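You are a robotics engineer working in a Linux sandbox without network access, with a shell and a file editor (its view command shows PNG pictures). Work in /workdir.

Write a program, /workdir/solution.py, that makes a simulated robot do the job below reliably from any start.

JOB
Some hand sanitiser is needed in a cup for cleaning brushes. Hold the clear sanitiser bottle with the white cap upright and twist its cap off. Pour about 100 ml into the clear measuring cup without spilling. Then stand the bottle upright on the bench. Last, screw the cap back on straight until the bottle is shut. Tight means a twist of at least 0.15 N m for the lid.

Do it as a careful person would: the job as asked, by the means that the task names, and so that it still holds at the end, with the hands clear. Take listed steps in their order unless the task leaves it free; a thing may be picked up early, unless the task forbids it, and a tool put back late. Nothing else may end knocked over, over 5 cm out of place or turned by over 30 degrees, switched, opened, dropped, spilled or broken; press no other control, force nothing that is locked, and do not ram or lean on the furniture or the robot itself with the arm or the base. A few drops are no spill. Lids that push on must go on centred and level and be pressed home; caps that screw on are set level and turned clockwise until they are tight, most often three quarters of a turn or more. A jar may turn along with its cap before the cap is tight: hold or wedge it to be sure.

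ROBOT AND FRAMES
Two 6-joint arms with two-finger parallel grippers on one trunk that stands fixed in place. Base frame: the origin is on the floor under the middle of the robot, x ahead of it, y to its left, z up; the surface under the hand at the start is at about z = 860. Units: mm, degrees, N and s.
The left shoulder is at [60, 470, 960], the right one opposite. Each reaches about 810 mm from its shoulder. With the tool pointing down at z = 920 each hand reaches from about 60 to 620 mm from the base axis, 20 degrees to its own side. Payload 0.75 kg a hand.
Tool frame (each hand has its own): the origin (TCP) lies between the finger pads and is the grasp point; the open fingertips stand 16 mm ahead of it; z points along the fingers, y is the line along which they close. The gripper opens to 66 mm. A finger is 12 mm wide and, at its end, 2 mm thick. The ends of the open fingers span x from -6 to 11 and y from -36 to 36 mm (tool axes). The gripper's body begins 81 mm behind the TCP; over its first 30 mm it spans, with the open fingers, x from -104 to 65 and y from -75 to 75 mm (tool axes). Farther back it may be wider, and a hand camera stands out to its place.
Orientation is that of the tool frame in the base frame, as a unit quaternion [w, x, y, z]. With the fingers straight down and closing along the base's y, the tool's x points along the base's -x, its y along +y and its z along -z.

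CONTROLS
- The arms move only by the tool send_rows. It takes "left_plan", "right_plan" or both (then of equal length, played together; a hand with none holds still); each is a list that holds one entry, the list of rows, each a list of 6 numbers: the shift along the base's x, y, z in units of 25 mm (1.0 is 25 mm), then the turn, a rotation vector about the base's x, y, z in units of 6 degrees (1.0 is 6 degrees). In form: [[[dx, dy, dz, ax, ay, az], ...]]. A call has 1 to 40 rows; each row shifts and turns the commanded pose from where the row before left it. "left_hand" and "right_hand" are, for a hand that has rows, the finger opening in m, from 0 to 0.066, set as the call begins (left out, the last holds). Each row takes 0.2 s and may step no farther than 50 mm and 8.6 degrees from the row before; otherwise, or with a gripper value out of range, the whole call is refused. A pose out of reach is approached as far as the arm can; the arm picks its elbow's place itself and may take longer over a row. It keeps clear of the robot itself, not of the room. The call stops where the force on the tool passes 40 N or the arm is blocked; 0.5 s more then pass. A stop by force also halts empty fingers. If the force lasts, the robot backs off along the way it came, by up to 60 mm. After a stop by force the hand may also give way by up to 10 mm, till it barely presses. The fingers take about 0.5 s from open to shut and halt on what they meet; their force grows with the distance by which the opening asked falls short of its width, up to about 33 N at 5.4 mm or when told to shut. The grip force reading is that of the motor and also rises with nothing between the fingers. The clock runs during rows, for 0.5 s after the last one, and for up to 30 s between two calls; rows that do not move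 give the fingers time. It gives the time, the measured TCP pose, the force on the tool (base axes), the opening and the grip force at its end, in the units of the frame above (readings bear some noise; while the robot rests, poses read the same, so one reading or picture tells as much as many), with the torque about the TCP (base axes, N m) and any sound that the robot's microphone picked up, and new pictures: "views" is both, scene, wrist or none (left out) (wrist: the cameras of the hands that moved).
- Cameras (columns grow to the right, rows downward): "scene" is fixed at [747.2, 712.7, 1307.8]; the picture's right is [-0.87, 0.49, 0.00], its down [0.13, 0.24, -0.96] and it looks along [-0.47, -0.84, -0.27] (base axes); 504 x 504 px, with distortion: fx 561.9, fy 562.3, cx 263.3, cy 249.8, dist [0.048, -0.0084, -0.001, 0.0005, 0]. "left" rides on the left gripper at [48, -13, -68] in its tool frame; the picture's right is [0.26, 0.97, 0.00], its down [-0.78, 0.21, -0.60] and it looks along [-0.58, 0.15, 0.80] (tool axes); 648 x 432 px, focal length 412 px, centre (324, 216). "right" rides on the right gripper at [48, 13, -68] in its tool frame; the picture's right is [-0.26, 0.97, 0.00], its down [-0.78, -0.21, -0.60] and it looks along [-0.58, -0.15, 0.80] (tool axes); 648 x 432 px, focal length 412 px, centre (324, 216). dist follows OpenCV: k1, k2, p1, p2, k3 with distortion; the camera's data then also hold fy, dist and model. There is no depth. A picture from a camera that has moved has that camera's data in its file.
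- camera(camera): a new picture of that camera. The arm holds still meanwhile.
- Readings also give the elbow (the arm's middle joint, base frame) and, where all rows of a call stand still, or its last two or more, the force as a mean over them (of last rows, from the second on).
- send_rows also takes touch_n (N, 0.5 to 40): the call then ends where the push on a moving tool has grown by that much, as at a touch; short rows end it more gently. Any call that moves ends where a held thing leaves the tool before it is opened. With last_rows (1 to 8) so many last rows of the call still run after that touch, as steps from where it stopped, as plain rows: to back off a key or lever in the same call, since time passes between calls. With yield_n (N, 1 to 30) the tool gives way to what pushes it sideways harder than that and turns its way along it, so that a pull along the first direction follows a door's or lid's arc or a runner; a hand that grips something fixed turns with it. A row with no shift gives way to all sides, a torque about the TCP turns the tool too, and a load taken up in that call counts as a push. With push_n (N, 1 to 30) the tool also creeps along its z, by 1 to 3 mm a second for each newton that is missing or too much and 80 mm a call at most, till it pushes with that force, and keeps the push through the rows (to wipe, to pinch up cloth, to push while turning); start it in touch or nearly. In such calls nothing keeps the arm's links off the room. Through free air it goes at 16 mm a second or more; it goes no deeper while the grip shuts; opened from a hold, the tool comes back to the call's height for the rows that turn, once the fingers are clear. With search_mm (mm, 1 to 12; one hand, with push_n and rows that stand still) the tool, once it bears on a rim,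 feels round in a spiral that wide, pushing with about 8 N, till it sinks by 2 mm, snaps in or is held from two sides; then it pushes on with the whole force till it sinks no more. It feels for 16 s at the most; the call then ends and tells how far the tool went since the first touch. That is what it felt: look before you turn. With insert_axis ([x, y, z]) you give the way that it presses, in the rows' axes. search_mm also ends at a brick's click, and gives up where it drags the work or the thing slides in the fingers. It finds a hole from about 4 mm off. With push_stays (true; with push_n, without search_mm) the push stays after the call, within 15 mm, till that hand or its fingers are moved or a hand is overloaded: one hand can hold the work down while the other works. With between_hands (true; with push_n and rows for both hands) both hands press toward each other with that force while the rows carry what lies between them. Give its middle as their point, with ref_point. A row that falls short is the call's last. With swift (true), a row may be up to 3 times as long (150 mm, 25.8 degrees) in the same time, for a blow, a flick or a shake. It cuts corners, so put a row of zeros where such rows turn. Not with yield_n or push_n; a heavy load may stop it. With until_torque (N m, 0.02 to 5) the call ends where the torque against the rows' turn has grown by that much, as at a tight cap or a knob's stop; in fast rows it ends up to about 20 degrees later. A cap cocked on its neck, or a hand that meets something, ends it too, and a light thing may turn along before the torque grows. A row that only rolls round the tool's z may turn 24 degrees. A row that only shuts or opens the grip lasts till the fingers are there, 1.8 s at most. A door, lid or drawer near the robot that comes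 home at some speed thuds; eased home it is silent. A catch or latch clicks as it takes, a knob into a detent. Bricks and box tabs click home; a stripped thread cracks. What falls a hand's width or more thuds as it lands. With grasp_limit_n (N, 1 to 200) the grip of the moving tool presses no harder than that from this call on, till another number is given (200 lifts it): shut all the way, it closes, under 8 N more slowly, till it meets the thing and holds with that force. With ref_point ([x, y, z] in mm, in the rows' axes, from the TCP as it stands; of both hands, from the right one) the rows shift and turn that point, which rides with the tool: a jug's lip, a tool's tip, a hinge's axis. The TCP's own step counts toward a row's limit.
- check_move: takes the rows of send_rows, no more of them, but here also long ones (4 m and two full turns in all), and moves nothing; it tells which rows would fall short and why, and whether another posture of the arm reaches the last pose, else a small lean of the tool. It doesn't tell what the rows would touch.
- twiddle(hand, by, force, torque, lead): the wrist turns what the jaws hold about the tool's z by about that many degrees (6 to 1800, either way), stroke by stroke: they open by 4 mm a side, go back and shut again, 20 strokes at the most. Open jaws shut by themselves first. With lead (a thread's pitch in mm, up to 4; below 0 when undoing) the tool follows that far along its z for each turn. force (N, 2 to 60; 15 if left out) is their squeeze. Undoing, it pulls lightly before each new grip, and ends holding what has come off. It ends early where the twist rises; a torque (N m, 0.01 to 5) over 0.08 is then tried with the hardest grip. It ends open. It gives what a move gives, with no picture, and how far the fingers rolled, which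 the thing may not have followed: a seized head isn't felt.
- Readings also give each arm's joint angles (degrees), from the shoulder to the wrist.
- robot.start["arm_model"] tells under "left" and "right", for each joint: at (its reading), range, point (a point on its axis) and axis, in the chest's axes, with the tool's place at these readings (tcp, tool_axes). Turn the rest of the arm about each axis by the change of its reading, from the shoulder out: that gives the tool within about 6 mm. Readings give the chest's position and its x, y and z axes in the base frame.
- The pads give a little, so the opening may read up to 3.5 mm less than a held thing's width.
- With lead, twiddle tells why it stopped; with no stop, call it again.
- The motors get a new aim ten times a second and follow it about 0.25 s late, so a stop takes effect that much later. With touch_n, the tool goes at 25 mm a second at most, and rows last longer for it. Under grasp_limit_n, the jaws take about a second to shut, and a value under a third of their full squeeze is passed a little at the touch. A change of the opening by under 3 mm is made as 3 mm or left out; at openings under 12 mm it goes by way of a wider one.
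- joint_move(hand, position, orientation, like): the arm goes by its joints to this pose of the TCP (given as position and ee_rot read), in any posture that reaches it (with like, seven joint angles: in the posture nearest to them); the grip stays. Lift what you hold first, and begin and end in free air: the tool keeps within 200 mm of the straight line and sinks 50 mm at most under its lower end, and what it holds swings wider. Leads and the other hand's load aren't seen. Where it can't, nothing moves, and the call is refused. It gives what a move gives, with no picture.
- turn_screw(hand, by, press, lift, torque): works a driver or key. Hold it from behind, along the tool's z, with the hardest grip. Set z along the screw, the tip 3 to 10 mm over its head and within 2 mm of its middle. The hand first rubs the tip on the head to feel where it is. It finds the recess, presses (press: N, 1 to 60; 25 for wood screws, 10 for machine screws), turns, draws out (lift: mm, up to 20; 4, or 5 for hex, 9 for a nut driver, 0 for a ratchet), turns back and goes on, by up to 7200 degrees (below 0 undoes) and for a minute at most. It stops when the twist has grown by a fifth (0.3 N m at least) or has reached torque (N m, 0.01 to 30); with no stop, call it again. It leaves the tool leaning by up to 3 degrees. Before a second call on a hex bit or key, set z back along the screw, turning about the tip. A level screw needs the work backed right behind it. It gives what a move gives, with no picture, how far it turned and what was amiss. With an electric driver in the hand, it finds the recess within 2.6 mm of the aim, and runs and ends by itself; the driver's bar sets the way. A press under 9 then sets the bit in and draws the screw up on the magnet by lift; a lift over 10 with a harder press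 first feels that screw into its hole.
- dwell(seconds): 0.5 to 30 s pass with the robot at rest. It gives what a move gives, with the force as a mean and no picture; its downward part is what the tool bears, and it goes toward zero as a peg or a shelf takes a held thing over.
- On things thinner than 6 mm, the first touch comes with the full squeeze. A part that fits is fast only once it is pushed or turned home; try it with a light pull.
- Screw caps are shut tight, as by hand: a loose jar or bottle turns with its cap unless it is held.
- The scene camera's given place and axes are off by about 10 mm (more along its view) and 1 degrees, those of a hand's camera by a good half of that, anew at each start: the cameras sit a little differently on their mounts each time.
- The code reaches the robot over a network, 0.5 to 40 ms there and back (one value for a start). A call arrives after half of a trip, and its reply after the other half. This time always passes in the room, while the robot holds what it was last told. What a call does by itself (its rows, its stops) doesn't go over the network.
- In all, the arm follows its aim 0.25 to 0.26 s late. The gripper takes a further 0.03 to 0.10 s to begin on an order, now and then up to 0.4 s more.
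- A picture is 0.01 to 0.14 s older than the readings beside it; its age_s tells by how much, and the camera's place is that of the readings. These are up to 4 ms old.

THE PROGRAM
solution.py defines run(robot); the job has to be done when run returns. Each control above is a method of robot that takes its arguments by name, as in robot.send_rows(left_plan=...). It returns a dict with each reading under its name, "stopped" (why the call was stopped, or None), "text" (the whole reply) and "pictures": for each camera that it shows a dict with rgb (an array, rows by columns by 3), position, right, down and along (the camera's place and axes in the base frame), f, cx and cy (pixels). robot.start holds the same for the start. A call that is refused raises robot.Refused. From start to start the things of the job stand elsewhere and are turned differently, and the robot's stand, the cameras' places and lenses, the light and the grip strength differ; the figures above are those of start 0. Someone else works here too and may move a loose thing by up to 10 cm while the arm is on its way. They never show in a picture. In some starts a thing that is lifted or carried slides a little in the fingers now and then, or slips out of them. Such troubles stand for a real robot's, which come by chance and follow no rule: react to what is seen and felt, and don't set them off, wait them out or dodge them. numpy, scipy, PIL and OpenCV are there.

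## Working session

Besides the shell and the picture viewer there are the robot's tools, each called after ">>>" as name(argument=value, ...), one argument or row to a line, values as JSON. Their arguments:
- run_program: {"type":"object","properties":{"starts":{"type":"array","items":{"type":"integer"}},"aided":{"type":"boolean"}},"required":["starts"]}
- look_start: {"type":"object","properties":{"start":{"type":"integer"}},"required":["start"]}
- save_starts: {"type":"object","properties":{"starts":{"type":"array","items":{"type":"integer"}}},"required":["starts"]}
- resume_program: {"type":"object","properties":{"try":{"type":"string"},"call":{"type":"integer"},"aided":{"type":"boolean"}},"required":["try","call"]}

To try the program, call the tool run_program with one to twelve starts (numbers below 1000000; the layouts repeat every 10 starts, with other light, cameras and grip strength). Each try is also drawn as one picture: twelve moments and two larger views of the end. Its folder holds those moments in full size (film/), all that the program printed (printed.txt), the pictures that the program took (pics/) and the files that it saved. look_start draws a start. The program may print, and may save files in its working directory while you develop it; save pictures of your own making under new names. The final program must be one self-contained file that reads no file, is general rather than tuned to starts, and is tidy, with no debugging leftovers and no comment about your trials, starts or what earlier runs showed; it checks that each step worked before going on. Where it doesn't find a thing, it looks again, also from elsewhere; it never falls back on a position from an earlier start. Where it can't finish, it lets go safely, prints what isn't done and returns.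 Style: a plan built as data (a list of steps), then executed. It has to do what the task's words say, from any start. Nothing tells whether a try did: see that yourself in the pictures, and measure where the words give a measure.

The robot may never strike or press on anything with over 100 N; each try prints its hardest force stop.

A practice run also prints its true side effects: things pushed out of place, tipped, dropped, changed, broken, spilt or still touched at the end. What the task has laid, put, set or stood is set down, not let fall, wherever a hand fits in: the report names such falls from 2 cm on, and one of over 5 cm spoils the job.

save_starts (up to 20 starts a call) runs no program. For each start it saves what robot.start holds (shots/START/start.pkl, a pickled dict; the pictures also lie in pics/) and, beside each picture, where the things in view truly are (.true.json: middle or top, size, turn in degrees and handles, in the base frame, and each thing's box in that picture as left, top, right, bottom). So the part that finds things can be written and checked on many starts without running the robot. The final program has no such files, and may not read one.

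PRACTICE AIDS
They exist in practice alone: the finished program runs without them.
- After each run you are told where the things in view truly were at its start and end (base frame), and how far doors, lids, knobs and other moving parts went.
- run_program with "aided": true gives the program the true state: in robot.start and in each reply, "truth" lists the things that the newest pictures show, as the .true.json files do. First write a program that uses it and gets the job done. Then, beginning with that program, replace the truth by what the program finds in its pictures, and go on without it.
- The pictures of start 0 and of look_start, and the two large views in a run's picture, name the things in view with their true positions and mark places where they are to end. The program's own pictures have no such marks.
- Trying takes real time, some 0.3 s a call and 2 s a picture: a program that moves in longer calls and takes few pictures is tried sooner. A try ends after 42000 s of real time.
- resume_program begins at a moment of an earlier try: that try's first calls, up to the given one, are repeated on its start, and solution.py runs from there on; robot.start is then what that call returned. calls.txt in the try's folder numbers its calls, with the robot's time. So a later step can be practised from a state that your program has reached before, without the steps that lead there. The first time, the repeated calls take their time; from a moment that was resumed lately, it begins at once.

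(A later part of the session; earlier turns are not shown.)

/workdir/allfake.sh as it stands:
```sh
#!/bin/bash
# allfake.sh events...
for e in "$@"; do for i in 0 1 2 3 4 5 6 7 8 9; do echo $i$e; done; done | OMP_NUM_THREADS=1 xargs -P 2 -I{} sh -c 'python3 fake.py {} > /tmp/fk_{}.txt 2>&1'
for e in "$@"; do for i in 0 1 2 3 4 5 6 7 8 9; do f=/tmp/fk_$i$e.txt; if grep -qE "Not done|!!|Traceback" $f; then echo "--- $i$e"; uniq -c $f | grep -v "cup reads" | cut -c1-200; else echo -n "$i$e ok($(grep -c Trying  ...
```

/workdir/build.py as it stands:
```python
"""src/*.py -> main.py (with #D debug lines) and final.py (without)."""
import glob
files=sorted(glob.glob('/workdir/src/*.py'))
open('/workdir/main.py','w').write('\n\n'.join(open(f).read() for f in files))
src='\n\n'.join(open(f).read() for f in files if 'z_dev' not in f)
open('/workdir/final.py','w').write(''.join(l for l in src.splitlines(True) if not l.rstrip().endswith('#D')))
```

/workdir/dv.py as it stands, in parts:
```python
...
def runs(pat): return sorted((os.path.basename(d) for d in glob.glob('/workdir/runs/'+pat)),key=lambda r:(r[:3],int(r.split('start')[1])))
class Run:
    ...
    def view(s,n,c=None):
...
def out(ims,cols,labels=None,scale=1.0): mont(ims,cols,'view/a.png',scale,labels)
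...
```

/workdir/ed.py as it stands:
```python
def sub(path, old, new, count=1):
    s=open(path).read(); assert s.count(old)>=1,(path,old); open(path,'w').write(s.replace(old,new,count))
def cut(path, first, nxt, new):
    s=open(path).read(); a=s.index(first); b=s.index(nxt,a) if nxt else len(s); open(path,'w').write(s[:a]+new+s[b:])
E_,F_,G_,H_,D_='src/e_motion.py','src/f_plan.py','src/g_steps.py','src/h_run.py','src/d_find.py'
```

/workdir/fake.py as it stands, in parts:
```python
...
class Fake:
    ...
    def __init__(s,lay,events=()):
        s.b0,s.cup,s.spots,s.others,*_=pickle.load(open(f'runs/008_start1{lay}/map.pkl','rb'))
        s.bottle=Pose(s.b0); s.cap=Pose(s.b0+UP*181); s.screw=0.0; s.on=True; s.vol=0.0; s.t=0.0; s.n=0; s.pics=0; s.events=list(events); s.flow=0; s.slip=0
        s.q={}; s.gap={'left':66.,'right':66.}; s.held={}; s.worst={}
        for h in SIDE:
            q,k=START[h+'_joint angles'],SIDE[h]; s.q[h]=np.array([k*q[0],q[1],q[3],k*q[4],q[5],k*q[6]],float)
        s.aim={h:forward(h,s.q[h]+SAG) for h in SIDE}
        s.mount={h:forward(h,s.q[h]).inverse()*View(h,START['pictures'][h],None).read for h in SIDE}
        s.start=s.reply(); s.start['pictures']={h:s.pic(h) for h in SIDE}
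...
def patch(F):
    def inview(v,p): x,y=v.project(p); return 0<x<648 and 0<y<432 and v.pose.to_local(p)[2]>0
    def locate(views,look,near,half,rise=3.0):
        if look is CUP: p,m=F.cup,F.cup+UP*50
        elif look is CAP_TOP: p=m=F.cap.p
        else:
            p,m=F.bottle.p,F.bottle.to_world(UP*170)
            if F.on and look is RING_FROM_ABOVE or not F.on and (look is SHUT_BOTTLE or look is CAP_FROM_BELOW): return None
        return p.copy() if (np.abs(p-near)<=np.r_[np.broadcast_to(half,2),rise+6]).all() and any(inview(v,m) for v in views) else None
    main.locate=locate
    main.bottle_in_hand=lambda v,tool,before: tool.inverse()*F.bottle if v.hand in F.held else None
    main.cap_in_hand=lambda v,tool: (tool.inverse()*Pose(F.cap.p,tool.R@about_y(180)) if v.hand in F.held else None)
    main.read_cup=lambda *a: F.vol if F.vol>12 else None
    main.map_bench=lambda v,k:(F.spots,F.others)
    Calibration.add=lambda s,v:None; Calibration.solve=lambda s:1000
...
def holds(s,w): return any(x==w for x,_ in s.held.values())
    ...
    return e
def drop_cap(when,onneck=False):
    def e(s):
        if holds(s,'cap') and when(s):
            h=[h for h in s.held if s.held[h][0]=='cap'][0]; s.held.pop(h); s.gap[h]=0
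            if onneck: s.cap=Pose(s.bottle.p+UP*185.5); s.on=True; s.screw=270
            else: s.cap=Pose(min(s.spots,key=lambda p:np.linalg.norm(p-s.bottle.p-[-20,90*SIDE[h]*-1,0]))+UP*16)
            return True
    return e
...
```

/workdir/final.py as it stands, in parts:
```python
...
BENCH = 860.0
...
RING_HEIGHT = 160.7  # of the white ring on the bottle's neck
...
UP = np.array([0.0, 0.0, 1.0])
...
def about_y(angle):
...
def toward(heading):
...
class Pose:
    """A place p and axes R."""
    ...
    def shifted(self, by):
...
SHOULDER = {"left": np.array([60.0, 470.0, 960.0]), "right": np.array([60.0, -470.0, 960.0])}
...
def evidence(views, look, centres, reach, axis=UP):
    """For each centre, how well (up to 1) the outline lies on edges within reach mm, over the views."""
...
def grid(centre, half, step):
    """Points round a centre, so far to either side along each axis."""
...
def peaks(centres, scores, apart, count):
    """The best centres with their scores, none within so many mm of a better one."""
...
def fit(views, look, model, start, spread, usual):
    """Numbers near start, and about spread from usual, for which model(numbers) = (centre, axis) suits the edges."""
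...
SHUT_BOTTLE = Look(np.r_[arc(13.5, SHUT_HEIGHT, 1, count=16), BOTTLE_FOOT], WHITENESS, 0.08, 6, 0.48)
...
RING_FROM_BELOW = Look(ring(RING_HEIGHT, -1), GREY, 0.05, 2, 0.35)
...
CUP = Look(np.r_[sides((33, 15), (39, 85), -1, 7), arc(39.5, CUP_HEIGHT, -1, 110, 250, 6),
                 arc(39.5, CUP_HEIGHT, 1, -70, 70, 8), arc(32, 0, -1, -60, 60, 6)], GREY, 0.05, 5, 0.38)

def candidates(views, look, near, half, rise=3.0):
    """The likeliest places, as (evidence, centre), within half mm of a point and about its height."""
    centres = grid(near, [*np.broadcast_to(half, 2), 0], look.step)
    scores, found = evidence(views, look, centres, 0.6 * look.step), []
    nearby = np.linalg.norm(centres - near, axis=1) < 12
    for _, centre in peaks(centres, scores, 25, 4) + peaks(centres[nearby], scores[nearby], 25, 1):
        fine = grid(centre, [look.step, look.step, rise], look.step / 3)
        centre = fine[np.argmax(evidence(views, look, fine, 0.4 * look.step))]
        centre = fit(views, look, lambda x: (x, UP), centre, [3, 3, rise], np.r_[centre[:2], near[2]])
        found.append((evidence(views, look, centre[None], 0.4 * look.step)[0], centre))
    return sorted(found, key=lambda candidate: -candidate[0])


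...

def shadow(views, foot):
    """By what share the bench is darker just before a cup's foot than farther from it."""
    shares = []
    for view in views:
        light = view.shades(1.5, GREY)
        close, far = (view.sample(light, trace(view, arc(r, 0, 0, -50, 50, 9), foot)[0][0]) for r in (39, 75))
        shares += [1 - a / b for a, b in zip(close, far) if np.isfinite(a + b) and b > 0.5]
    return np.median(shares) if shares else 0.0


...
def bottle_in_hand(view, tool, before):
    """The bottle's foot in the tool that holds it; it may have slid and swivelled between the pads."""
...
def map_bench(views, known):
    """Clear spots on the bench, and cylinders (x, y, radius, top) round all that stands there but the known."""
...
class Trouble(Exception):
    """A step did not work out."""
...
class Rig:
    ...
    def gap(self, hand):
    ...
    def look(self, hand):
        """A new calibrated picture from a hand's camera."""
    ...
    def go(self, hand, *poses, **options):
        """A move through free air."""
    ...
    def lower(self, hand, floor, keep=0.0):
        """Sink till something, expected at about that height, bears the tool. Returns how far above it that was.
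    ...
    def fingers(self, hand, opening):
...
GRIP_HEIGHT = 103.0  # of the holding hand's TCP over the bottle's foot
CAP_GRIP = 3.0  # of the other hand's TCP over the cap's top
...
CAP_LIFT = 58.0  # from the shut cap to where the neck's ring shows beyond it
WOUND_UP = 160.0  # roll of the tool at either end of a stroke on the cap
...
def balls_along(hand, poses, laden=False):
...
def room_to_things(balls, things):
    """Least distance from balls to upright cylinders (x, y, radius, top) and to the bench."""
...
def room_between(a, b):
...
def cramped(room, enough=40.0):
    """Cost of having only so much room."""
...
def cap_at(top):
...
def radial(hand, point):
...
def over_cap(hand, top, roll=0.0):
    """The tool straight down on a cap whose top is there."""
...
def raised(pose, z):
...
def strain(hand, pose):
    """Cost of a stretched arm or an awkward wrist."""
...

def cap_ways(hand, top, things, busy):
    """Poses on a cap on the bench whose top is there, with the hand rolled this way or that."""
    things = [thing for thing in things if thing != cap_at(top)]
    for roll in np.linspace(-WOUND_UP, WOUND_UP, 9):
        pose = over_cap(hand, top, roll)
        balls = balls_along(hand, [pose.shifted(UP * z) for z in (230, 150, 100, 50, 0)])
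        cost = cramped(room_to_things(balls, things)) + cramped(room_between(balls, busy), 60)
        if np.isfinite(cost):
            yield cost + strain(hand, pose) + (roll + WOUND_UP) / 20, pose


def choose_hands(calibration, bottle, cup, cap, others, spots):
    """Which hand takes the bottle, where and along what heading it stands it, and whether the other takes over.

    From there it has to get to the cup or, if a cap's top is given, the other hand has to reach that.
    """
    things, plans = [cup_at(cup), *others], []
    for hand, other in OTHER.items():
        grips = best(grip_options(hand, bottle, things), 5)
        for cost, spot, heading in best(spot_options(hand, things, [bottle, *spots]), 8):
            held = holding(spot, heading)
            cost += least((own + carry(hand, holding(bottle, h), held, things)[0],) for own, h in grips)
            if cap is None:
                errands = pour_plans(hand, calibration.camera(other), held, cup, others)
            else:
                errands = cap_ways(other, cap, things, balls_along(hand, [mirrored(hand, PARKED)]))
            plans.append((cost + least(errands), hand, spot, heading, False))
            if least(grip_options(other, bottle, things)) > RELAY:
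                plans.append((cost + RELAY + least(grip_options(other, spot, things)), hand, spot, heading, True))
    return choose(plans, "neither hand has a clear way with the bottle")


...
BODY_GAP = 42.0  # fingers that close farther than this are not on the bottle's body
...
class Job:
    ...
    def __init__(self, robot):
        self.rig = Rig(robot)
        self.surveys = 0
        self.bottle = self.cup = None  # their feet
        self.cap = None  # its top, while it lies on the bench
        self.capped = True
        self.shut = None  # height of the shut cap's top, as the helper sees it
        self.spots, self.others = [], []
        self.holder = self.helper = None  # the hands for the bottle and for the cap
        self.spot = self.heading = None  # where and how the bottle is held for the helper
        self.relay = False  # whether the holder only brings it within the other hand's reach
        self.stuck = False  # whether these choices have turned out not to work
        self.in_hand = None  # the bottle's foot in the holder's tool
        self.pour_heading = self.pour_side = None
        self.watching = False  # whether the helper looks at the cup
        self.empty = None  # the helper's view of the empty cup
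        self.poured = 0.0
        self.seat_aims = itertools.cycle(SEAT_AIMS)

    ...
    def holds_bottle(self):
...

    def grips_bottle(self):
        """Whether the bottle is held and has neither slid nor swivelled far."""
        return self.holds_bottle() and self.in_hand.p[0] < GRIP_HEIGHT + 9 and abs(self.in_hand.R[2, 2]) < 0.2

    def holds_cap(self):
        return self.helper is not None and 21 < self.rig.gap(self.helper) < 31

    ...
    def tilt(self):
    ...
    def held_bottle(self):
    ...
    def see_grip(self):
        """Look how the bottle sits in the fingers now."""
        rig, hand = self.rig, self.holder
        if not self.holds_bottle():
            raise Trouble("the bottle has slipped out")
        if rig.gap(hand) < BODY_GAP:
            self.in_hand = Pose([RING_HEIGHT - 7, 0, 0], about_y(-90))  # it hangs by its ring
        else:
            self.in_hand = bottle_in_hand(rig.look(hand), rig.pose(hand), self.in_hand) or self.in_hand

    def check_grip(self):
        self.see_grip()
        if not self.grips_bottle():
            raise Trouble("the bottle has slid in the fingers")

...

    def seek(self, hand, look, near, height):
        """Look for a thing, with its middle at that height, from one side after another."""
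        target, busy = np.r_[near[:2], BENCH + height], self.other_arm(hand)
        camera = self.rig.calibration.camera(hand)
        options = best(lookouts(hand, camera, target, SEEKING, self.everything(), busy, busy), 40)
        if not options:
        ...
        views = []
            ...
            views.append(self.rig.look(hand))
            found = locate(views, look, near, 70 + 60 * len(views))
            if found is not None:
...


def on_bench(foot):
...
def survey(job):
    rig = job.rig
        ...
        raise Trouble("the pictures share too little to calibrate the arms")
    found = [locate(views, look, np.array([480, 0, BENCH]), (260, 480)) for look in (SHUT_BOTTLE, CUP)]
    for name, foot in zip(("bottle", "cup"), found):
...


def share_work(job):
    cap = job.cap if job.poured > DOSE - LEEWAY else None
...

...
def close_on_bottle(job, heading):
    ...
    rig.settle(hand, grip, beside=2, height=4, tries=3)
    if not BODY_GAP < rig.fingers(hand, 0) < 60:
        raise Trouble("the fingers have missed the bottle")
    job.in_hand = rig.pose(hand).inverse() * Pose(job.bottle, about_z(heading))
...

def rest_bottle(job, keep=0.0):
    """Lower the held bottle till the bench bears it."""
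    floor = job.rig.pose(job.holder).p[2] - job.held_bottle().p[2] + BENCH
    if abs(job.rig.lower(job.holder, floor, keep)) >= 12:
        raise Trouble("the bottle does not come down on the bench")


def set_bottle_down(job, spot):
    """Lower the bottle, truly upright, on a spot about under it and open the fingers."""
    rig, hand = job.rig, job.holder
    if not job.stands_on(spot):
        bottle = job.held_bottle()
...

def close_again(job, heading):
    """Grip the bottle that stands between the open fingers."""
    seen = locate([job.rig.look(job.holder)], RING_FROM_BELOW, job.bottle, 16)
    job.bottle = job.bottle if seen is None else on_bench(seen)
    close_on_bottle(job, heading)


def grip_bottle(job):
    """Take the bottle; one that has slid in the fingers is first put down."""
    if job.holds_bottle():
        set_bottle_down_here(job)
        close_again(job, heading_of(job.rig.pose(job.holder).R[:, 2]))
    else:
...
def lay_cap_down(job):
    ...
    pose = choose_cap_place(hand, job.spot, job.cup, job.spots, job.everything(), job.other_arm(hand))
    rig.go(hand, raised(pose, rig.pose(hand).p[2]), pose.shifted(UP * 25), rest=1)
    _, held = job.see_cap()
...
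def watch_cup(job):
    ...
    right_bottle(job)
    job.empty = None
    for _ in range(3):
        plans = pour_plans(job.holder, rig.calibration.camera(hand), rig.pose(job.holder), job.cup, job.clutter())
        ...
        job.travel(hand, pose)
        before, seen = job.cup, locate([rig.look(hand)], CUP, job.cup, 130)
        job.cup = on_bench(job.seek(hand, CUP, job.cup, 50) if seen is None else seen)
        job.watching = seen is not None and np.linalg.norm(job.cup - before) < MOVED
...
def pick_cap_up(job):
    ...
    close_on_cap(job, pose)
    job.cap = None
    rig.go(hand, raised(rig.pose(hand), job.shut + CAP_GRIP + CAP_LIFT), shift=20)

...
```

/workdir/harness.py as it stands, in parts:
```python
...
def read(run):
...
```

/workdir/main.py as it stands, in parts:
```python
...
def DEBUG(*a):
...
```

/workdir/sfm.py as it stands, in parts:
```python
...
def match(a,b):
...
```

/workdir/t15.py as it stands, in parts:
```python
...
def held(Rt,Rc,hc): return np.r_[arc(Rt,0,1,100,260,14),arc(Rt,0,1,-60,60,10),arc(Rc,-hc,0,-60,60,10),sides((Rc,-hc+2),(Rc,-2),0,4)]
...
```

View /workdir/view/a.png

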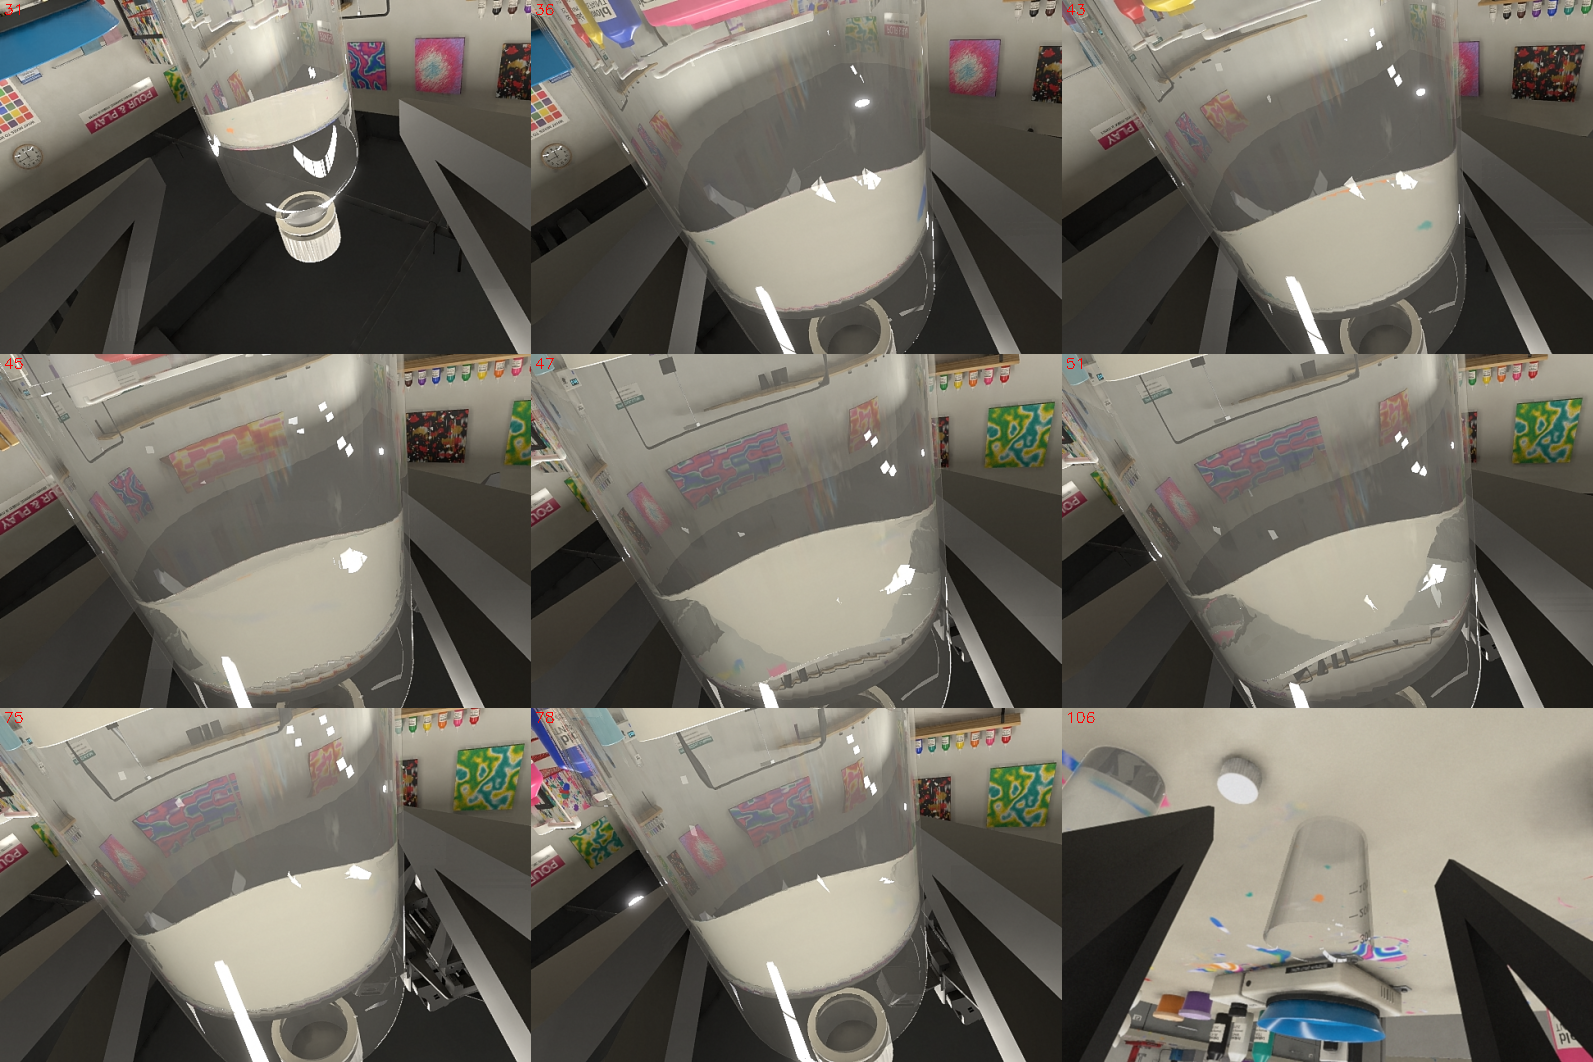

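```bash
cd /workdir && cat > t54.py <<'EOF'
import harness,glob,os,re
from dv import runs
for r in runs('0[01]*'):
    if not os.path.exists(f'runs/{r}/log.pkl') or r[:3] in('002','003','004','005','006','007'): continue
    L=harness.read(r); held={}
    for l in open(f'runs/{r}/out.txt'):
        m=re.match(r'(\d+) t\d+ held ([\d.-]+) \[(.*)\]',l)
        if m: held[int(m[1])]=(float(m[2]),[float(x) for x in m[3].split()])
    s='';now=None;prev=None
    for n,(name,kw,rep) in enumerate(L):
        if 'left_position' in rep: now=rep
        if n in held:
            g=[now[h+'_finger_gap'] for h in('left','right') if 42<now[h+'_finger_gap']<60]
            if g and held[n][1][0]>60: s+=' %.1f/%.0f/%.2f'%(g[0],held[n][1][0],held[n][0])
    print(r,s[:420])
EOF
python3 t54.py
```

```text
008_start4 
008_start5 
008_start10 
008_start11 
008_start12 
008_start13 
008_start14 
008_start15 
008_start16 
008_start17 
008_start18 
008_start19 
009_start20  51.9/98/0.78 51.9/98/0.78 51.9/98/0.73 51.9/98/0.73 51.0/100/0.73
009_start21  50.5/99/0.77 50.5/99/0.77 50.5/98/0.77 50.5/99/0.77 50.9/97/0.74
009_start22 
009_start24  50.8/97/0.73 50.8/97/0.72 50.8/97/0.70 50.8/99/0.70 51.1/94/0.69 50.4/95/0.82 50.4/95/0.82 50.4/95/0.82
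009_start26 
009_start27 
010_start20  51.9/97/0.80 51.9/97/0.80 51.9/97/0.80 51.9/97/0.73 51.9/97/0.73 51.0/101/0.73 51.0/101/0.73 50.8/101/0.77 50.8/102/0.72 50.8/102/0.77 50.8/102/0.67 50.8/102/0.72 50.8/101/0.64 50.8/101/0.65 50.8/100/0.77 50.8/100/0.72 50.5/100/0.65 50.5/100/0.70
010_start21  50.9/95/0.81 50.9/95/0.81 50.9/94/0.81 50.9/94/0.73 50.9/94/0.74 50.9/96/0.73 50.5/97/0.80 50.5/96/0.78 50.5/96/0.77 50.5/97/0.72 50.5/97/0.75 50.5/102/0.79 50.5/96/0.70 50.5/96/0.80 50.2/99/0.82 50.2/99/0.77 50.2/99/0.78 50.2/99/0.80
010_start22  52.1/94/0.67 52.1/94/0.67 52.1/101/0.76 52.1/95/0.76 52.1/94/0.70 51.0/94/0.82 50.7/94/0.77 51.0/116/0.73 49.8/115/0.71 49.8/102/0.57 49.6/114/0.69 49.6/114/0.67 49.6/113/0.68 49.6/114/0.74 50.7/97/0.74 50.7/97/0.77 50.7/97/0.74
010_start23  52.2/97/0.80 52.2/97/0.80 52.2/96/0.80 52.2/96/0.80 52.2/96/0.67 52.2/98/0.76 52.2/98/0.77 52.2/98/0.81 52.2/98/0.81 52.2/97/0.31 52.0/98/0.74 52.0/98/0.74 52.0/98/0.74 52.0/98/0.78 52.0/94/0.79 52.1/94/0.79 52.0/94/0.78
010_start24  50.8/95/0.69 50.8/95/0.69 50.8/95/0.73 50.8/96/0.63 50.8/95/0.71 50.8/95/0.74 50.8/96/0.70 50.8/96/0.72 50.8/95/0.65 50.8/95/0.63 51.1/98/0.57 51.1/98/0.63 51.1/98/0.77 51.1/98/0.77 50.8/98/0.69
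010_start25  51.0/96/0.74 51.0/96/0.74 51.0/96/0.74 51.0/96/0.72 51.0/96/0.69 51.3/102/0.69 51.0/101/0.69 51.0/101/0.77 51.0/101/0.77 51.0/102/0.71 51.0/102/0.58 51.0/102/0.58 51.0/101/0.57 50.8/101/0.67 50.8/96/0.80 50.8/96/0.83 50.8/96/0.86 50.8/96/0.85 50.8/96/0.86 50.6/96/0.69
010_start26  51.2/98/0.77 51.2/98/0.77 51.2/98/0.77 51.2/98/0.77 51.2/98/0.77 51.1/100/0.79 51.1/100/0.79 51.0/100/0.77 50.7/100/0.77 49.7/103/0.66 49.4/103/0.71 49.4/103/0.71 49.4/101/0.53 49.5/101/0.57 51.1/100/0.74 51.0/100/0.77 51.0/99/0.79
010_start27  50.7/97/0.62 50.7/98/0.62 50.7/97/0.60 50.7/97/0.76 50.7/97/0.72 51.1/97/0.73 51.1/97/0.71 51.1/97/0.77 51.1/97/0.78 51.1/98/0.79 50.7/97/0.67 50.7/96/0.67 50.7/97/0.56 50.7/97/0.67 51.5/99/0.77 51.1/99/0.82 51.1/99/0.68
010_start28  51.5/96/0.78 51.5/96/0.78 51.5/96/0.78 51.5/96/0.78 51.5/96/0.78 51.5/101/0.80 51.5/101/0.80 51.1/101/0.80 51.1/100/0.80 51.1/101/0.67 51.1/100/0.79 51.1/101/0.72 51.1/100/0.80 51.1/100/0.80 51.8/97/0.79 51.8/98/0.79 50.8/97/0.78
010_start29  51.1/96/0.54 51.1/96/0.54 51.1/96/0.56 51.1/96/0.55 51.0/93/0.46 51.0/94/0.44 51.0/94/0.42 51.0/93/0.50 51.2/121/0.74
011_start25  51.0/96/0.74 51.0/96/0.74 51.0/96/0.74 51.0/96/0.72 51.0/96/0.69 51.3/102/0.69 51.0/101/0.69 51.0/101/0.77 51.0/101/0.77 51.0/102/0.71 51.0/102/0.58 51.0/102/0.58 51.0/101/0.57 50.8/101/0.67 50.8/96/0.80 50.8/96/0.83
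012_start21  51.3/100/0.78 51.3/100/0.81 51.3/100/0.79 51.3/100/0.76 51.3/100/0.82 51.3/100/0.82 51.3/100/0.81 51.3/100/0.78 51.3/100/0.78 50.9/100/0.75 50.9/99/0.73 50.9/99/0.73 50.5/100/0.70 50.5/100/0.77 50.5/100/0.77 50.5/99/0.77 50.5/100/0.77 50.5/100/0.78 50.5/101/0.77 50.5/101/0.72 50.5/100/0.81 50.5/100/0.82 50.5/100/0.82 50.5/100/0.77 50.5/100/0.76 50.5/100/0.74 50.5/100/0.65 51.3/99/0.68 50.9/100/0.76 50.9/99/0.77 50.5
012_start22  51.0/96/0.63 51.0/96/0.74 51.0/96/0.74 51.0/96/0.74 51.0/96/0.75 51.0/96/0.75 51.0/96/0.77 51.0/96/0.81 51.0/96/0.83 51.0/96/0.83 50.7/96/0.77 51.0/100/0.69 51.0/100/0.72 51.0/100/0.81 51.0/101/0.81 51.0/100/0.81 51.0/100/0.81 51.0/101/0.65 51.0/101/0.64 50.7/100/0.66 50.7/101/0.65 50.7/101/0.66 50.7/101/0.66 50.7/100/0.67 50.7/100/0.75 51.0/101/0.71 51.0/101/0.73 51.0/101/0.67
012_start23  52.2/100/0.77 52.2/100/0.80 52.2/100/0.79 52.2/100/0.80 52.2/100/0.80 52.2/100/0.79 52.2/100/0.80 52.2/100/0.79 52.2/99/0.75 52.2/98/0.80 52.2/98/0.79 52.2/98/0.80 52.2/99/0.80 52.2/98/0.80 52.2/94/0.50 52.2/98/0.20 52.2/98/0.72 52.2/98/0.81 52.2/97/0.75 52.2/97/0.80 52.2/97/0.79 52.2/97/0.79 52.2/86/0.38 52.2/93/0.14 52.0/97/0.47 52.0/98/0.73 52.0/98/0.72 52.0/97/0.76 52.0/98/0.74 52.0/98/0.74 50.9/98/0.69 50.9/100
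012_start24  51.1/99/0.70 51.1/99/0.73 50.8/99/0.73 50.8/99/0.61 50.8/99/0.72 50.8/99/0.76 50.8/98/0.77 50.8/99/0.72 50.8/99/0.76 50.8/99/0.77 50.8/99/0.76 50.8/100/0.73 50.8/99/0.67 50.8/99/0.64 50.8/100/0.61 50.8/104/0.65 50.8/102/0.69 50.8/102/0.77 50.8/102/0.77 50.8/101/0.77 50.8/102/0.74
012_start25  50.2/100/0.71 50.2/100/0.73 50.2/100/0.73 50.2/100/0.74 50.2/100/0.73 50.2/100/0.73 50.2/103/0.66 49.9/103/0.74 49.9/103/0.81 49.9/103/0.81 49.9/103/0.81 49.9/104/0.81 49.9/103/0.81 49.9/103/0.79 49.9/104/0.86 49.9/104/0.69 49.9/104/0.63 49.9/104/0.64 49.9/104/0.66 49.9/103/0.67 49.9/103/0.66 49.9/103/0.65 49.9/103/0.68 49.9/103/0.78 50.8/100/0.78 50.8/100/0.81 50.8/101/0.77 50.2/101/0.63
012_start29  51.6/98/0.56 51.6/98/0.62 51.5/98/0.77 51.5/98/0.67 51.5/98/0.74 51.4/98/0.38 51.5/99/0.70 51.3/99/0.49 51.3/99/0.86 51.3/98/0.84 51.3/99/0.76 51.3/99/0.75 51.3/99/0.74 51.3/99/0.84 51.3/99/0.74 50.3/100/0.61 50.2/100/0.73 50.2/100/0.78 50.2/100/0.82 50.2/100/0.81 49.8/99/0.74 49.8/104/0.69 49.7/104/0.81 49.2/104/0.77
012_start30  51.2/101/0.79 51.2/101/0.81 51.2/102/0.83 51.2/101/0.81 51.2/101/0.84 51.2/101/0.84 51.2/102/0.83 51.2/101/0.76 50.8/104/0.76 50.8/104/0.78 50.5/104/0.85
012_start31  52.2/99/0.71 52.2/98/0.77 52.2/98/0.77 52.2/98/0.77 52.2/99/0.77 52.2/99/0.77 52.2/99/0.80 52.2/99/0.79 52.2/99/0.78 51.8/99/0.62 50.9/99/0.66 50.9/98/0.64 50.6/98/0.76 50.6/98/0.77 50.6/98/0.77 50.6/98/0.77 50.6/98/0.68 50.6/99/0.75 50.6/99/0.87 50.6/98/0.67 50.6/98/0.66 50.6/99/0.63 50.6/99/0.62 50.6/99/0.57 50.6/99/0.62 50.6/98/0.70 50.9/101/0.66 50.9/101/0.74 50.9/101/0.87 50.9/101/0.77 50.9/102/0.73 50.9/101/0.
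012_start32  51.0/100/0.74 51.0/100/0.77 51.0/100/0.77 51.0/99/0.77 51.0/100/0.77 51.0/99/0.77 51.0/99/0.79 51.0/99/0.79 51.0/99/0.81 51.0/99/0.82 50.8/99/0.75 50.5/103/0.79 50.5/103/0.81 50.5/103/0.77 50.5/103/0.77 50.5/103/0.77 50.5/103/0.77 50.5/104/0.58 50.5/103/0.62 50.2/104/0.68 50.2/103/0.70 50.2/103/0.70 50.2/103/0.70 50.2/104/0.70 50.2/103/0.77 50.8/100/0.76 50.8/100/0.77 50.8/100/0.78 50.5/100/0.76
016_start23  52.2/98/0.66 52.2/98/0.78 52.2/98/0.77 52.2/98/0.77 52.2/98/0.77 52.2/98/0.78 52.2/98/0.78 52.2/98/0.77 52.2/97/0.64 52.2/96/0.76 52.2/116/0.49 52.2/116/0.74 52.2/99/0.73 52.2/99/0.80 52.2/99/0.80 52.2/99/0.80 52.2/99/0.46 52.2/98/0.48 52.0/105/0.58 52.0/105/0.74 52.0/105/0.74 52.0/105/0.74 52.0/105/0.74 52.0/104/0.75 52.0/101/0.65 52.0/100/0.75 52.0/101/0.81 52.0/100/0.79
016_start25  50.8/101/0.71 50.8/101/0.72 50.8/101/0.72 50.8/101/0.72 50.8/101/0.75 50.8/101/0.74 50.8/101/0.71 50.8/101/0.62 50.8/101/0.63 51.3/102/0.52 51.3/102/0.60 51.7/99/0.57 51.7/99/0.62 51.5/98/0.67 51.5/98/0.73 51.5/100/0.79 51.5/98/0.77 51.5/97/0.82 51.3/100/0.68 51.3/100/0.71 51.3/100/0.72 51.3/98/0.54 51.3/99/0.67 50.6/102/0.62 50.6/102/0.68 50.6/102/0.53
016_start27  51.1/101/0.64 51.1/100/0.66 51.1/100/0.66 51.1/101/0.63 51.1/102/0.68 51.1/100/0.71 51.1/103/0.74 50.7/100/0.65 50.7/100/0.74 50.7/100/0.77 50.7/101/0.73 51.5/102/0.70 51.5/102/0.74 51.1/102/0.76 51.5/98/0.64 51.5/98/0.64 51.5/98/0.72 51.5/98/0.77 51.5/98/0.77 51.5/99/0.78 51.5/98/0.80 51.1/98/0.71 51.1/98/0.72 51.1/98/0.69 51.1/98/0.70 51.1/98/0.64 51.1/98/0.68 51.1/100/0.63 51.1/100/0.68 51.1/99/0.69
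016_start28  51.8/100/0.78 51.8/100/0.80 51.8/100/0.79 51.8/100/0.79 51.8/100/0.80 51.8/100/0.80 51.8/100/0.79 51.8/99/0.79 51.1/104/0.78 51.1/104/0.80 51.1/104/0.80
017_start24  51.1/97/0.68 51.1/97/0.74 51.1/97/0.68 51.1/97/0.60 51.1/97/0.67 51.1/96/0.74 51.1/96/0.76 51.1/97/0.71 51.1/96/0.75 50.4/97/0.75 50.4/97/0.73 50.4/97/0.72 50.4/97/0.67 50.4/97/0.67 50.4/98/0.67 51.1/98/0.55 50.8/98/0.66 50.8/97/0.72 50.8/97/0.77 50.8/97/0.77 50.8/98/0.77 50.8/98/0.80
017_start28  51.8/102/0.79 51.8/102/0.80 51.8/102/0.79 51.8/102/0.79 51.8/102/0.79 51.8/102/0.79 51.8/102/0.79 51.8/102/0.80 51.1/104/0.79 51.1/104/0.80 51.1/104/0.80 51.1/103/0.80 51.1/104/0.80 51.1/104/0.80 51.1/104/0.80 51.1/104/0.80 51.1/104/0.80 51.1/104/0.69 51.1/103/0.69 51.1/103/0.67 51.1/103/0.66 51.1/103/0.73 51.1/103/0.80 51.1/103/0.80 51.1/103/0.80 51.1/103/0.80 51.1/106/0.81 51.1/106/0.81 50.8/106/0.74
017_start29  50.8/100/0.41 50.8/99/0.42 50.8/99/0.38 50.8/99/0.41 50.8/99/0.48 49.4/100/0.08 48.9/97/0.04 48.7/98/0.15 48.7/97/0.16 48.6/99/0.19 48.6/99/0.14 48.6/98/0.03 48.6/98/0.23 48.6/99/0.22 48.6/95/0.19 48.6/98/0.22 48.6/101/0.05 48.7/94/0.22 52.2/99/0.65 52.1/100/0.54 52.1/99/0.73
```

```bash
cd /workdir && cp -r src bak/src_015 2>/dev/null; cat > p18.py <<'EOF'
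from ed import *
# 1. the cup is never sought where the bottle is; the old place is preferred
cut(D_,'def candidates(','def shadow(','''def candidates(views, look, near, half, rise):
    """The likeliest places, as (evidence, centre), within half mm of a point; one at that very point is favoured."""
    centres = grid(near, [*np.broadcast_to(half, 2), 0], look.step)
    scores, found = evidence(views, look, centres, 0.6 * look.step), []
    nearby = np.linalg.norm(centres - near, axis=1) < 12
    for _, centre in peaks(centres, scores, 25, 4) + peaks(centres[nearby], scores[nearby], 25, 1):
        fine = grid(centre, [look.step, look.step, rise], look.step / 3)
        centre = fine[np.argmax(evidence(views, look, fine, 0.4 * look.step))]
        centre = fit(views, look, lambda x: (x, UP), centre, [3, 3, rise], np.r_[centre[:2], near[2]])
        found.append((evidence(views, look, centre[None], 0.4 * look.step)[0], centre))
    return sorted(found, key=lambda candidate: -candidate[0] - 0.08 * (math.dist(candidate[1][:2], near[:2]) < 12))


def locate(views, look, near, half, rise=3.0, besides=None):
    """Where a thing is, or None; not where another thing is known to be. A clear cup casts no shadow."""
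    for score, centre in candidates(views, look, near, half, rise):
        DEBUG('locate', [k for k, v in globals().items() if v is look], '%.2f' % score, centre, centre - near)  #D
        taken = besides is not None and math.dist(centre[:2], besides[:2]) < 55
        if score > look.enough and not taken and not (look is CUP and shadow(views, centre) > 0.16):
            return centre
    return None


''')
cut(G_,'    found = [locate(views, look, np.array([480','def share_work','''    middle, half = np.array([480, 0, BENCH]), (260, 480)
    bottle = locate(views, SHUT_BOTTLE, middle, half)
    cup = locate(views, CUP, middle, half, besides=bottle)
    if bottle is None or cup is None:
        raise Trouble("the %s is not to be seen" % ("bottle" if bottle is None else "cup"))
    job.bottle, job.cup = on_bench(bottle), on_bench(cup)
    job.spots, job.others = map_bench(views, (bottle, cup))


''')
sub(G_,'def seek(self, hand, look, near, height):','def seek(self, hand, look, near, height, besides=None):')
sub(G_,'found = locate(views, look, near, 70 + 60 * len(views))','found = locate(views, look, near, 70 + 60 * len(views), besides=besides)')
sub(G_,'''    job.empty = None
    for _ in range(3):''','''    job.empty, bottle = None, job.held_bottle().p
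    for _ in range(3):''')
sub(G_,'locate([rig.look(hand)], CUP, job.cup, 130)','locate([rig.look(hand)], CUP, job.cup, 130, besides=bottle)')
sub(G_,'job.seek(hand, CUP, job.cup, 50)','job.seek(hand, CUP, job.cup, 50, bottle)')
# 2. the grip when the ring is out of the picture
sub(G_,'''        self.pour_heading = self.pour_side = None
''','''        self.blind = False  # whether the last look at the grip failed to show it
        self.known_gap = None  # of the holder's fingers when the grip was last known
        self.pour_heading = self.pour_side = None
''')
cut(G_,'    def grips_bottle(self):','    def holds_cap(self)','''    def grips_bottle(self):
        """Whether the bottle is held and has neither slid nor swivelled far, as seen or else as felt."""
        return (self.holds_bottle() and self.in_hand.p[0] < GRIP_HEIGHT + 9 and abs(self.in_hand.R[2, 2]) < 0.2
                and not (self.blind and abs(self.rig.gap(self.holder) - self.known_gap) > 1.2))

''')
cut(G_,'        if rig.gap(hand) < BODY_GAP:','    def check_grip','''        by_ring = Pose([RING_HEIGHT - 7, 0, 0], about_y(-90))
        seen = by_ring if rig.gap(hand) < BODY_GAP else bottle_in_hand(rig.look(hand), rig.pose(hand), self.in_hand)
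        self.blind = seen is None
        if not self.blind:
            self.in_hand, self.known_gap = seen, rig.gap(hand)

''')
sub(G_,'''    if not BODY_GAP < rig.fingers(hand, 0) < 60:
''','''    job.known_gap = rig.fingers(hand, 0)
    if not BODY_GAP < job.known_gap < 60:
''')
cut(G_,'def rest_bottle(','def set_bottle_down(','''def rest_bottle(job, keep=0.0):
    """Lower the held bottle till the bench bears it; where the grip is not seen, that tells how high it is held."""
    floor = job.rig.pose(job.holder).p[2] - job.held_bottle().p[2] + BENCH
    early = job.rig.lower(job.holder, floor, keep)
    if job.blind:
        job.in_hand = job.in_hand * Pose(-UP * early)
    if abs(early) >= 12:
        raise Trouble("the bottle does not come down on the bench")


''')
cut(G_,'def close_again(','def grip_bottle(','''def close_again(job, heading):
    """Grip the bottle that stands between the open fingers; if it is not seen there, look from farther back."""
    rig, hand = job.rig, job.holder
    seen = locate([rig.look(hand)], RING_FROM_BELOW, job.bottle, 16)
    if seen is None:
        rig.go(hand, rig.pose(hand).shifted(-toward(heading) * 35), shift=10, rest=2)
        seen = locate([rig.look(hand)], RING_FROM_BELOW, job.bottle, 16)
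    job.bottle = job.bottle if seen is None else on_bench(seen)
    close_on_bottle(job, heading)


''')
# 3. a slanted way up from a far cap
cut(F_,'def cap_ways(','def choose_hands(','''def up_from_cap(hand, pose):
    """The way up from a cap on the bench; it leans toward the shoulder where the arm would be too short."""
    lean = toward(radial(hand, pose.p)) * max(0.0, math.dist(pose.p[:2], SHOULDER[hand][:2]) - 470)
    return [pose.shifted(UP * z - lean * share) for z, share in ((50, 0), (100, 0.15), (150, 0.45), (225, 1))]


def cap_ways(hand, top, things, busy):
    """Poses on a cap on the bench whose top is there, with the hand rolled this way or that."""
    things = [thing for thing in things if thing != cap_at(top)]
    for roll in np.linspace(-WOUND_UP, WOUND_UP, 9):
        pose = over_cap(hand, top, roll)
        way = up_from_cap(hand, pose)
        balls = balls_along(hand, [pose, *way])
        cost = cramped(room_to_things(balls, things)) + cramped(room_between(balls, busy), 60)
        if np.isfinite(cost):
            yield cost + strain(hand, pose) + (roll + WOUND_UP) / 20 + math.dist(way[-1].p[:2], pose.p[:2]), pose


''')
sub(G_,"rig.go(hand, raised(pose, rig.pose(hand).p[2]), pose.shifted(UP * 25), rest=1)","rig.go(hand, *up_from_cap(hand, pose)[::-1], pose.shifted(UP * 25), rest=1)")
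sub(G_,'''    job.cap = None
    rig.go(hand, raised(rig.pose(hand), job.shut + CAP_GRIP + CAP_LIFT), shift=20)''','''    job.cap = None
    rig.go(hand, *up_from_cap(hand, rig.pose(hand)), shift=20)''')
sub('fake.py','def locate(views,look,near,half,rise=3.0):','def locate(views,look,near,half,rise=3.0,besides=None):')
EOF
python3 p18.py && python3 build.py && awk 'length>120' final.py; wc -l final.py; sed -n '/^EV=/,$p' fake.py | tail -8; time ./allfake.sh "" a b c d e
```

```text
1792 final.py
EV={'a':lambda:slip(lambda s:s.bottle.p[2]>865,22),'b':lambda:slip(lambda s:not s.on and s.bottle.p[2]>865,500),'c':lambda:slip(lambda s:tilt(s)>15,500),'d':lambda:slip(lambda s:tilt(s)>40,20),
 'e':lambda:slip(lambda s:s.vol>80 and tilt(s)<10,500),'f':lambda:drop_cap(lambda s:not s.on and s.cap.p[2]>1080),'g':lambda:drop_cap(lambda s:s.vol>80 and s.cap.p[2]>1050),'h':lambda:drop_cap(lambda s:s.vol>80 and math.dist(s.cap.p[:2],s.bottle.p[:2])<5 and s.cap.p[2]<1065,True),
 'i':lambda:move('bottle',lambda s:s.n>20),'j':lambda:move('bottle',lambda s:s.n>25),'k':lambda:move('cup',lambda s:s.n>25),'l':lambda:move('cup',lambda s:not s.on and s.bottle.p[2]>870),'m':lambda:move('cap',lambda s:s.vol>80),'n':lambda:slip(lambda s:tilt(s)>35,500)}
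if __name__=='__main__':
    for a in sys.argv[1:] or '0123456789':
        print(a,end=': '); go(int(a[0]),[EV[c]() for c in a if c in EV],verbose='v' in a)
0 ok(0) 1 ok(0) 2 ok(0) 3 ok(0) 4 ok(0) 5 ok(0) 6 ok(0) 7 ok(0) 8 ok(0) 9 ok(0) 
0a ok(1) 1a ok(1) 2a ok(1) 3a ok(1) 4a ok(1) 5a ok(1) 6a ok(1) 7a ok(1) 8a ok(1) 9a ok(1) 
0b ok(1) 1b ok(1) 2b ok(1) 3b ok(1) 4b ok(1) 5b ok(1) 6b ok(1) 7b ok(1) 8b ok(1) 9b ok(1) 
0c ok(1) 1c ok(1) 2c ok(1) 3c ok(1) 4c ok(1) 5c ok(1) 6c ok(1) 7c ok(1) 8c ok(1) 9c ok(1) 
0d ok(1) 1d ok(1) 2d ok(1) 3d ok(1) 4d ok(1) 5d ok(1) 6d ok(1) 7d ok(1) 8d ok(1) 9d ok(1) 
0e ok(1) 1e ok(1) 2e ok(1) 3e ok(1) 4e ok(1) 5e ok(1) 6e ok(1) 7e ok(1) 8e ok(1) 9e ok(1) 
real	6m11.205s
user	12m5.573s
sys	0m3.307s
```

```bash
cd /workdir && grep -n "blind\|besides\|up_from_cap" final.py | cut -c1-140; cmp final.py solution.py; ls FAULTS 2>&1
python3 - <<'EOF'
from ed import *
s=open('fake.py').read()
if 'def hide(' not in s:
    sub('fake.py',"if v.hand in F.held else None\n    main.cap_in_hand","if v.hand in F.held and not getattr(F,'hidden',0) else None\n    main.cap_in_hand")
    sub('fake.py',"                s.slip=0\n                if s.bottle.p[2]>BENCH+7","                s.slip=0; s.hidden=0\n                if s.bottle.p[2]>BENCH+7")
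    sub('fake.py',"def drop_cap(","""def hide(when,mm,gap):
    def e(s):
        if holds(s,'bottle') and when(s):
            s.slip=mm; s.hidden=1
            for h in s.held:
                if s.held[h][0]=='bottle': s.gap[h]-=gap
            return True
    return e
def drop_cap(""")
    sub('fake.py',"EV={","EV={'o':lambda:hide(lambda s:s.bottle.p[2]>880,11,2),'p':lambda:hide(lambda s:s.vol>80 and tilt(s)<10,18,0),")
EOF
time ./allfake.sh o p f g h
```

```text
582:def locate(views, look, near, half, rise=3.0, besides=None):
585:        taken = besides is not None and math.dist(centre[:2], besides[:2]) < 55
1086:def up_from_cap(hand, pose):
1097:        way = up_from_cap(hand, pose)
1202:        self.blind = False  # whether the last look at the grip failed to show it
1232:                and not (self.blind and abs(self.rig.gap(self.holder) - self.known_gap) > 1.2))
1253:        self.blind = seen is None
1254:        if not self.blind:
1293:    def seek(self, hand, look, near, height, besides=None):
1306:            found = locate(views, look, near, 70 + 60 * len(views), besides=besides)
1330:    cup = locate(views, CUP, middle, half, besides=bottle)
1421:    if job.blind:
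1539:    rig.go(hand, *up_from_cap(hand, pose)[::-1], pose.shifted(UP * 25), rest=1)
1560:        before, seen = job.cup, locate([rig.look(hand)], CUP, job.cup, 130, besides=bottle)
1644:    rig.go(hand, *up_from_cap(hand, rig.pose(hand)), shift=20)
final.py solution.py differ: byte 26510, line 569
ls: cannot access 'FAULTS': No such file or directory
0o ok(1) 1o ok(1) 2o ok(1) 3o ok(1) 4o ok(1) 5o ok(1) 6o ok(1) 7o ok(1) 8o ok(1) 9o ok(1) 
0p ok(1) 1p ok(1) 2p ok(1) 3p ok(1) 4p ok(1) 5p ok(1) 6p ok(1) 7p ok(1) 8p ok(1) 9p ok(1) 
0f ok(1) 1f ok(1) 2f ok(1) --- 3f
      1 3f: Trying to lay the cap down: the cap is not where it was.
      1 Trying to screw the cap on: the bottle cannot make way for the cap.
     11 Trying to screw the cap on: neither hand has a clear way with the bottle.
      1 Not done: screw the cap on.
      1 3 t 284 calls 244 pics 76 cpu 34 vol 97 on False screw 280 [360. 130. 860.] {'things': 2, 'arms': 22, 'bench': -5, 'bottle': -28}
4f ok(1) 5f ok(1) 6f ok(1) 7f ok(1) 8f ok(1) 9f ok(1) 
0g ok(3) 1g ok(3) 2g ok(3) --- 3g
      1 3g: Trying to screw the cap on: the cap is not seen in the fingers.
      1 Trying to screw the cap on: the cap is not where it was.
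      1 Trying to screw the cap on: the bottle cannot make way for the cap.
      9 Trying to screw the cap on: neither hand has a clear way with the bottle.
      1 Not done: screw the cap on.
      1 3 t 293 calls 252 pics 82 cpu 42 vol 97 on False screw 280 [360. 130. 860.] {'things': 2, 'arms': 22, 'bench': -5, 'bottle': -28}
4g ok(3) 5g ok(3) 6g ok(3) 7g ok(3) 8g ok(3) 9g ok(3) 
0h ok(1) 1h ok(1) 2h ok(1) 3h ok(1) 4h ok(1) 5h ok(1) 6h ok(1) 7h ok(1) 8h ok(1) 9h ok(1) 
real	6m23.849s
user	12m29.094s
sys	0m3.087s
```

```bash
cd /workdir && time ./allfake.sh i j k l m n
```

```text
0i ok(1) 1i ok(1) 2i ok(1) 3i ok(1) 4i ok(1) 5i ok(1) 6i ok(1) 7i ok(1) 8i ok(1) 9i ok(1) 
0j ok(2) 1j ok(2) 2j ok(2) 3j ok(2) 4j ok(2) 5j ok(2) 6j ok(2) 7j ok(2) 8j ok(2) 9j ok(2) 
0k ok(2) 1k ok(0) 2k ok(0) 3k ok(2) 4k ok(0) 5k ok(0) 6k ok(0) 7k ok(2) 8k ok(0) 9k ok(0) 
0l ok(3) 1l ok(1) 2l ok(1) 3l ok(3) 4l ok(1) 5l ok(1) 6l ok(1) 7l ok(1) 8l ok(1) 9l ok(1) 
0m ok(0) 1m ok(0) 2m ok(0) --- 3m
      1 3m: Trying to screw the cap on: there is no clear way to the cap.
     11 Trying to screw the cap on: neither hand has a clear way with the bottle.
      1 Not done: screw the cap on.
      1 3 t 291 calls 249 pics 78 cpu 31 vol 97 on False screw 280 [360. 130. 860.] {'things': 2, 'arms': 22, 'bench': -5, 'bottle': -28}
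4m ok(0) --- 5m
      1 5m: Trying to screw the cap on: there is no clear way to the cap.
     11 Trying to screw the cap on: neither hand has a clear way with the bottle.
      1 Not done: screw the cap on.
      1 5 t 293 calls 250 pics 78 cpu 39 vol 97 on False screw 320 [300.  70. 860.] {'things': 2, 'arms': 22, 'bench': -5, 'bottle': -28}
6m ok(0) 7m ok(0) 8m ok(0) 9m ok(0) 
0n ok(1) 1n ok(1) 2n ok(1) 3n ok(1) 4n ok(1) 5n ok(1) 6n ok(1) 7n ok(1) 8n ok(1) 9n ok(1) 
real	7m58.629s
user	15m41.640s
sys	0m3.237s
```

```bash
cd /workdir && cat > t55.py <<'EOF'
from dv import *
for r in runs('01[267]*'):
    if not os.path.exists(f'runs/{r}/log.pkl'): continue
    try: R=Run(r)
    except Exception as e: print(r,e); continue
    mid=np.array([480,0,BENCH]); b=locate(R.survey,SHUT_BOTTLE,mid,(260,480)); c=locate(R.survey,CUP,mid,(260,480),besides=b)
    print(r,b,c,['%.2f'%s for s,_ in candidates(R.survey,CUP,mid,(260,480),3)])
R=Run('017_start29'); print(locate([R.view(106)],CUP,np.array([436.9,154.4,860]),130),locate([R.view(106)],CUP,np.array([400,154.4,860]),130,besides=np.array([300,70,860])))
EOF
python3 t55.py
```

```text
012_start21 [556.8 -89.6 858.9] [566.   47.4 859.9] ['0.62', '0.23', '0.22', '0.22', '0.02']
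012_start22 [ 483.4 -224.   860.7] [456.3 131.6 860.9] ['0.58', '0.42', '0.41', '0.27', '0.03']
012_start23 [342.9 -22.9 858.3] [303.5 257.6 860.3] ['0.51', '0.22', '0.21', '0.19', '0.01']
012_start24 [ 370.2 -109.   860.1] [523.3  -0.8 860. ] ['0.61', '0.42', '0.24', '0.21', '0.04']
012_start25 [ 369.5 -102.8  860.6] [395.7 158.9 861.8] ['0.57', '0.25', '0.24', '0.22', '0.02']
012_start29 [395.6 -97.6 860.5] [436.9 156.4 861.2] ['0.59', '0.26', '0.25', '0.20', '0.03']
012_start30 [446.3 -13.3 859.3] [373.3 220.1 861.5] ['0.60', '0.20', '0.20', '0.18', '0.08']
012_start31 [556.1 -89.6 859. ] [565.2  47.6 860.1] ['0.58', '0.24', '0.23', '0.22', '0.01']
012_start32 [ 484.9 -223.4  859.9] [456.5 132.3 861. ] ['0.57', '0.46', '0.44', '0.27', '0.02']
016_start23 [343.9 -22.8 859.1] [304.  258.1 860.8] ['0.52', '0.25', '0.22', '0.20', '0.01']
016_start25 [ 369.2 -103.   860.2] [395.5 159.3 861.4] ['0.58', '0.26', '0.24', '0.22', '0.02']
016_start27 [556.4 -94.5 859.7] [447.7 -57.3 860.8] ['0.61', '0.49', '0.47', '0.25', '0.04']
016_start28 [420.4  24.1 859.1] [487.4 218.4 861.3] ['0.60', '0.26', '0.21', '0.21', '0.04']
017_start24 [ 370.2 -107.7  859.7] [523.3   0.8 860.2] ['0.62', '0.44', '0.28', '0.26', '0.05']
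017_start28 [419.5  23.9 859. ] [486.9 218.2 861.2] ['0.61', '0.26', '0.22', '0.20', '0.05']
017_start29 [395.6 -98.6 860.4] [437.  154.3 861.4] ['0.58', '0.25', '0.24', '0.21', '0.03']
[436.6 152.8 862.9] [436.5 152.9 862.9]
```

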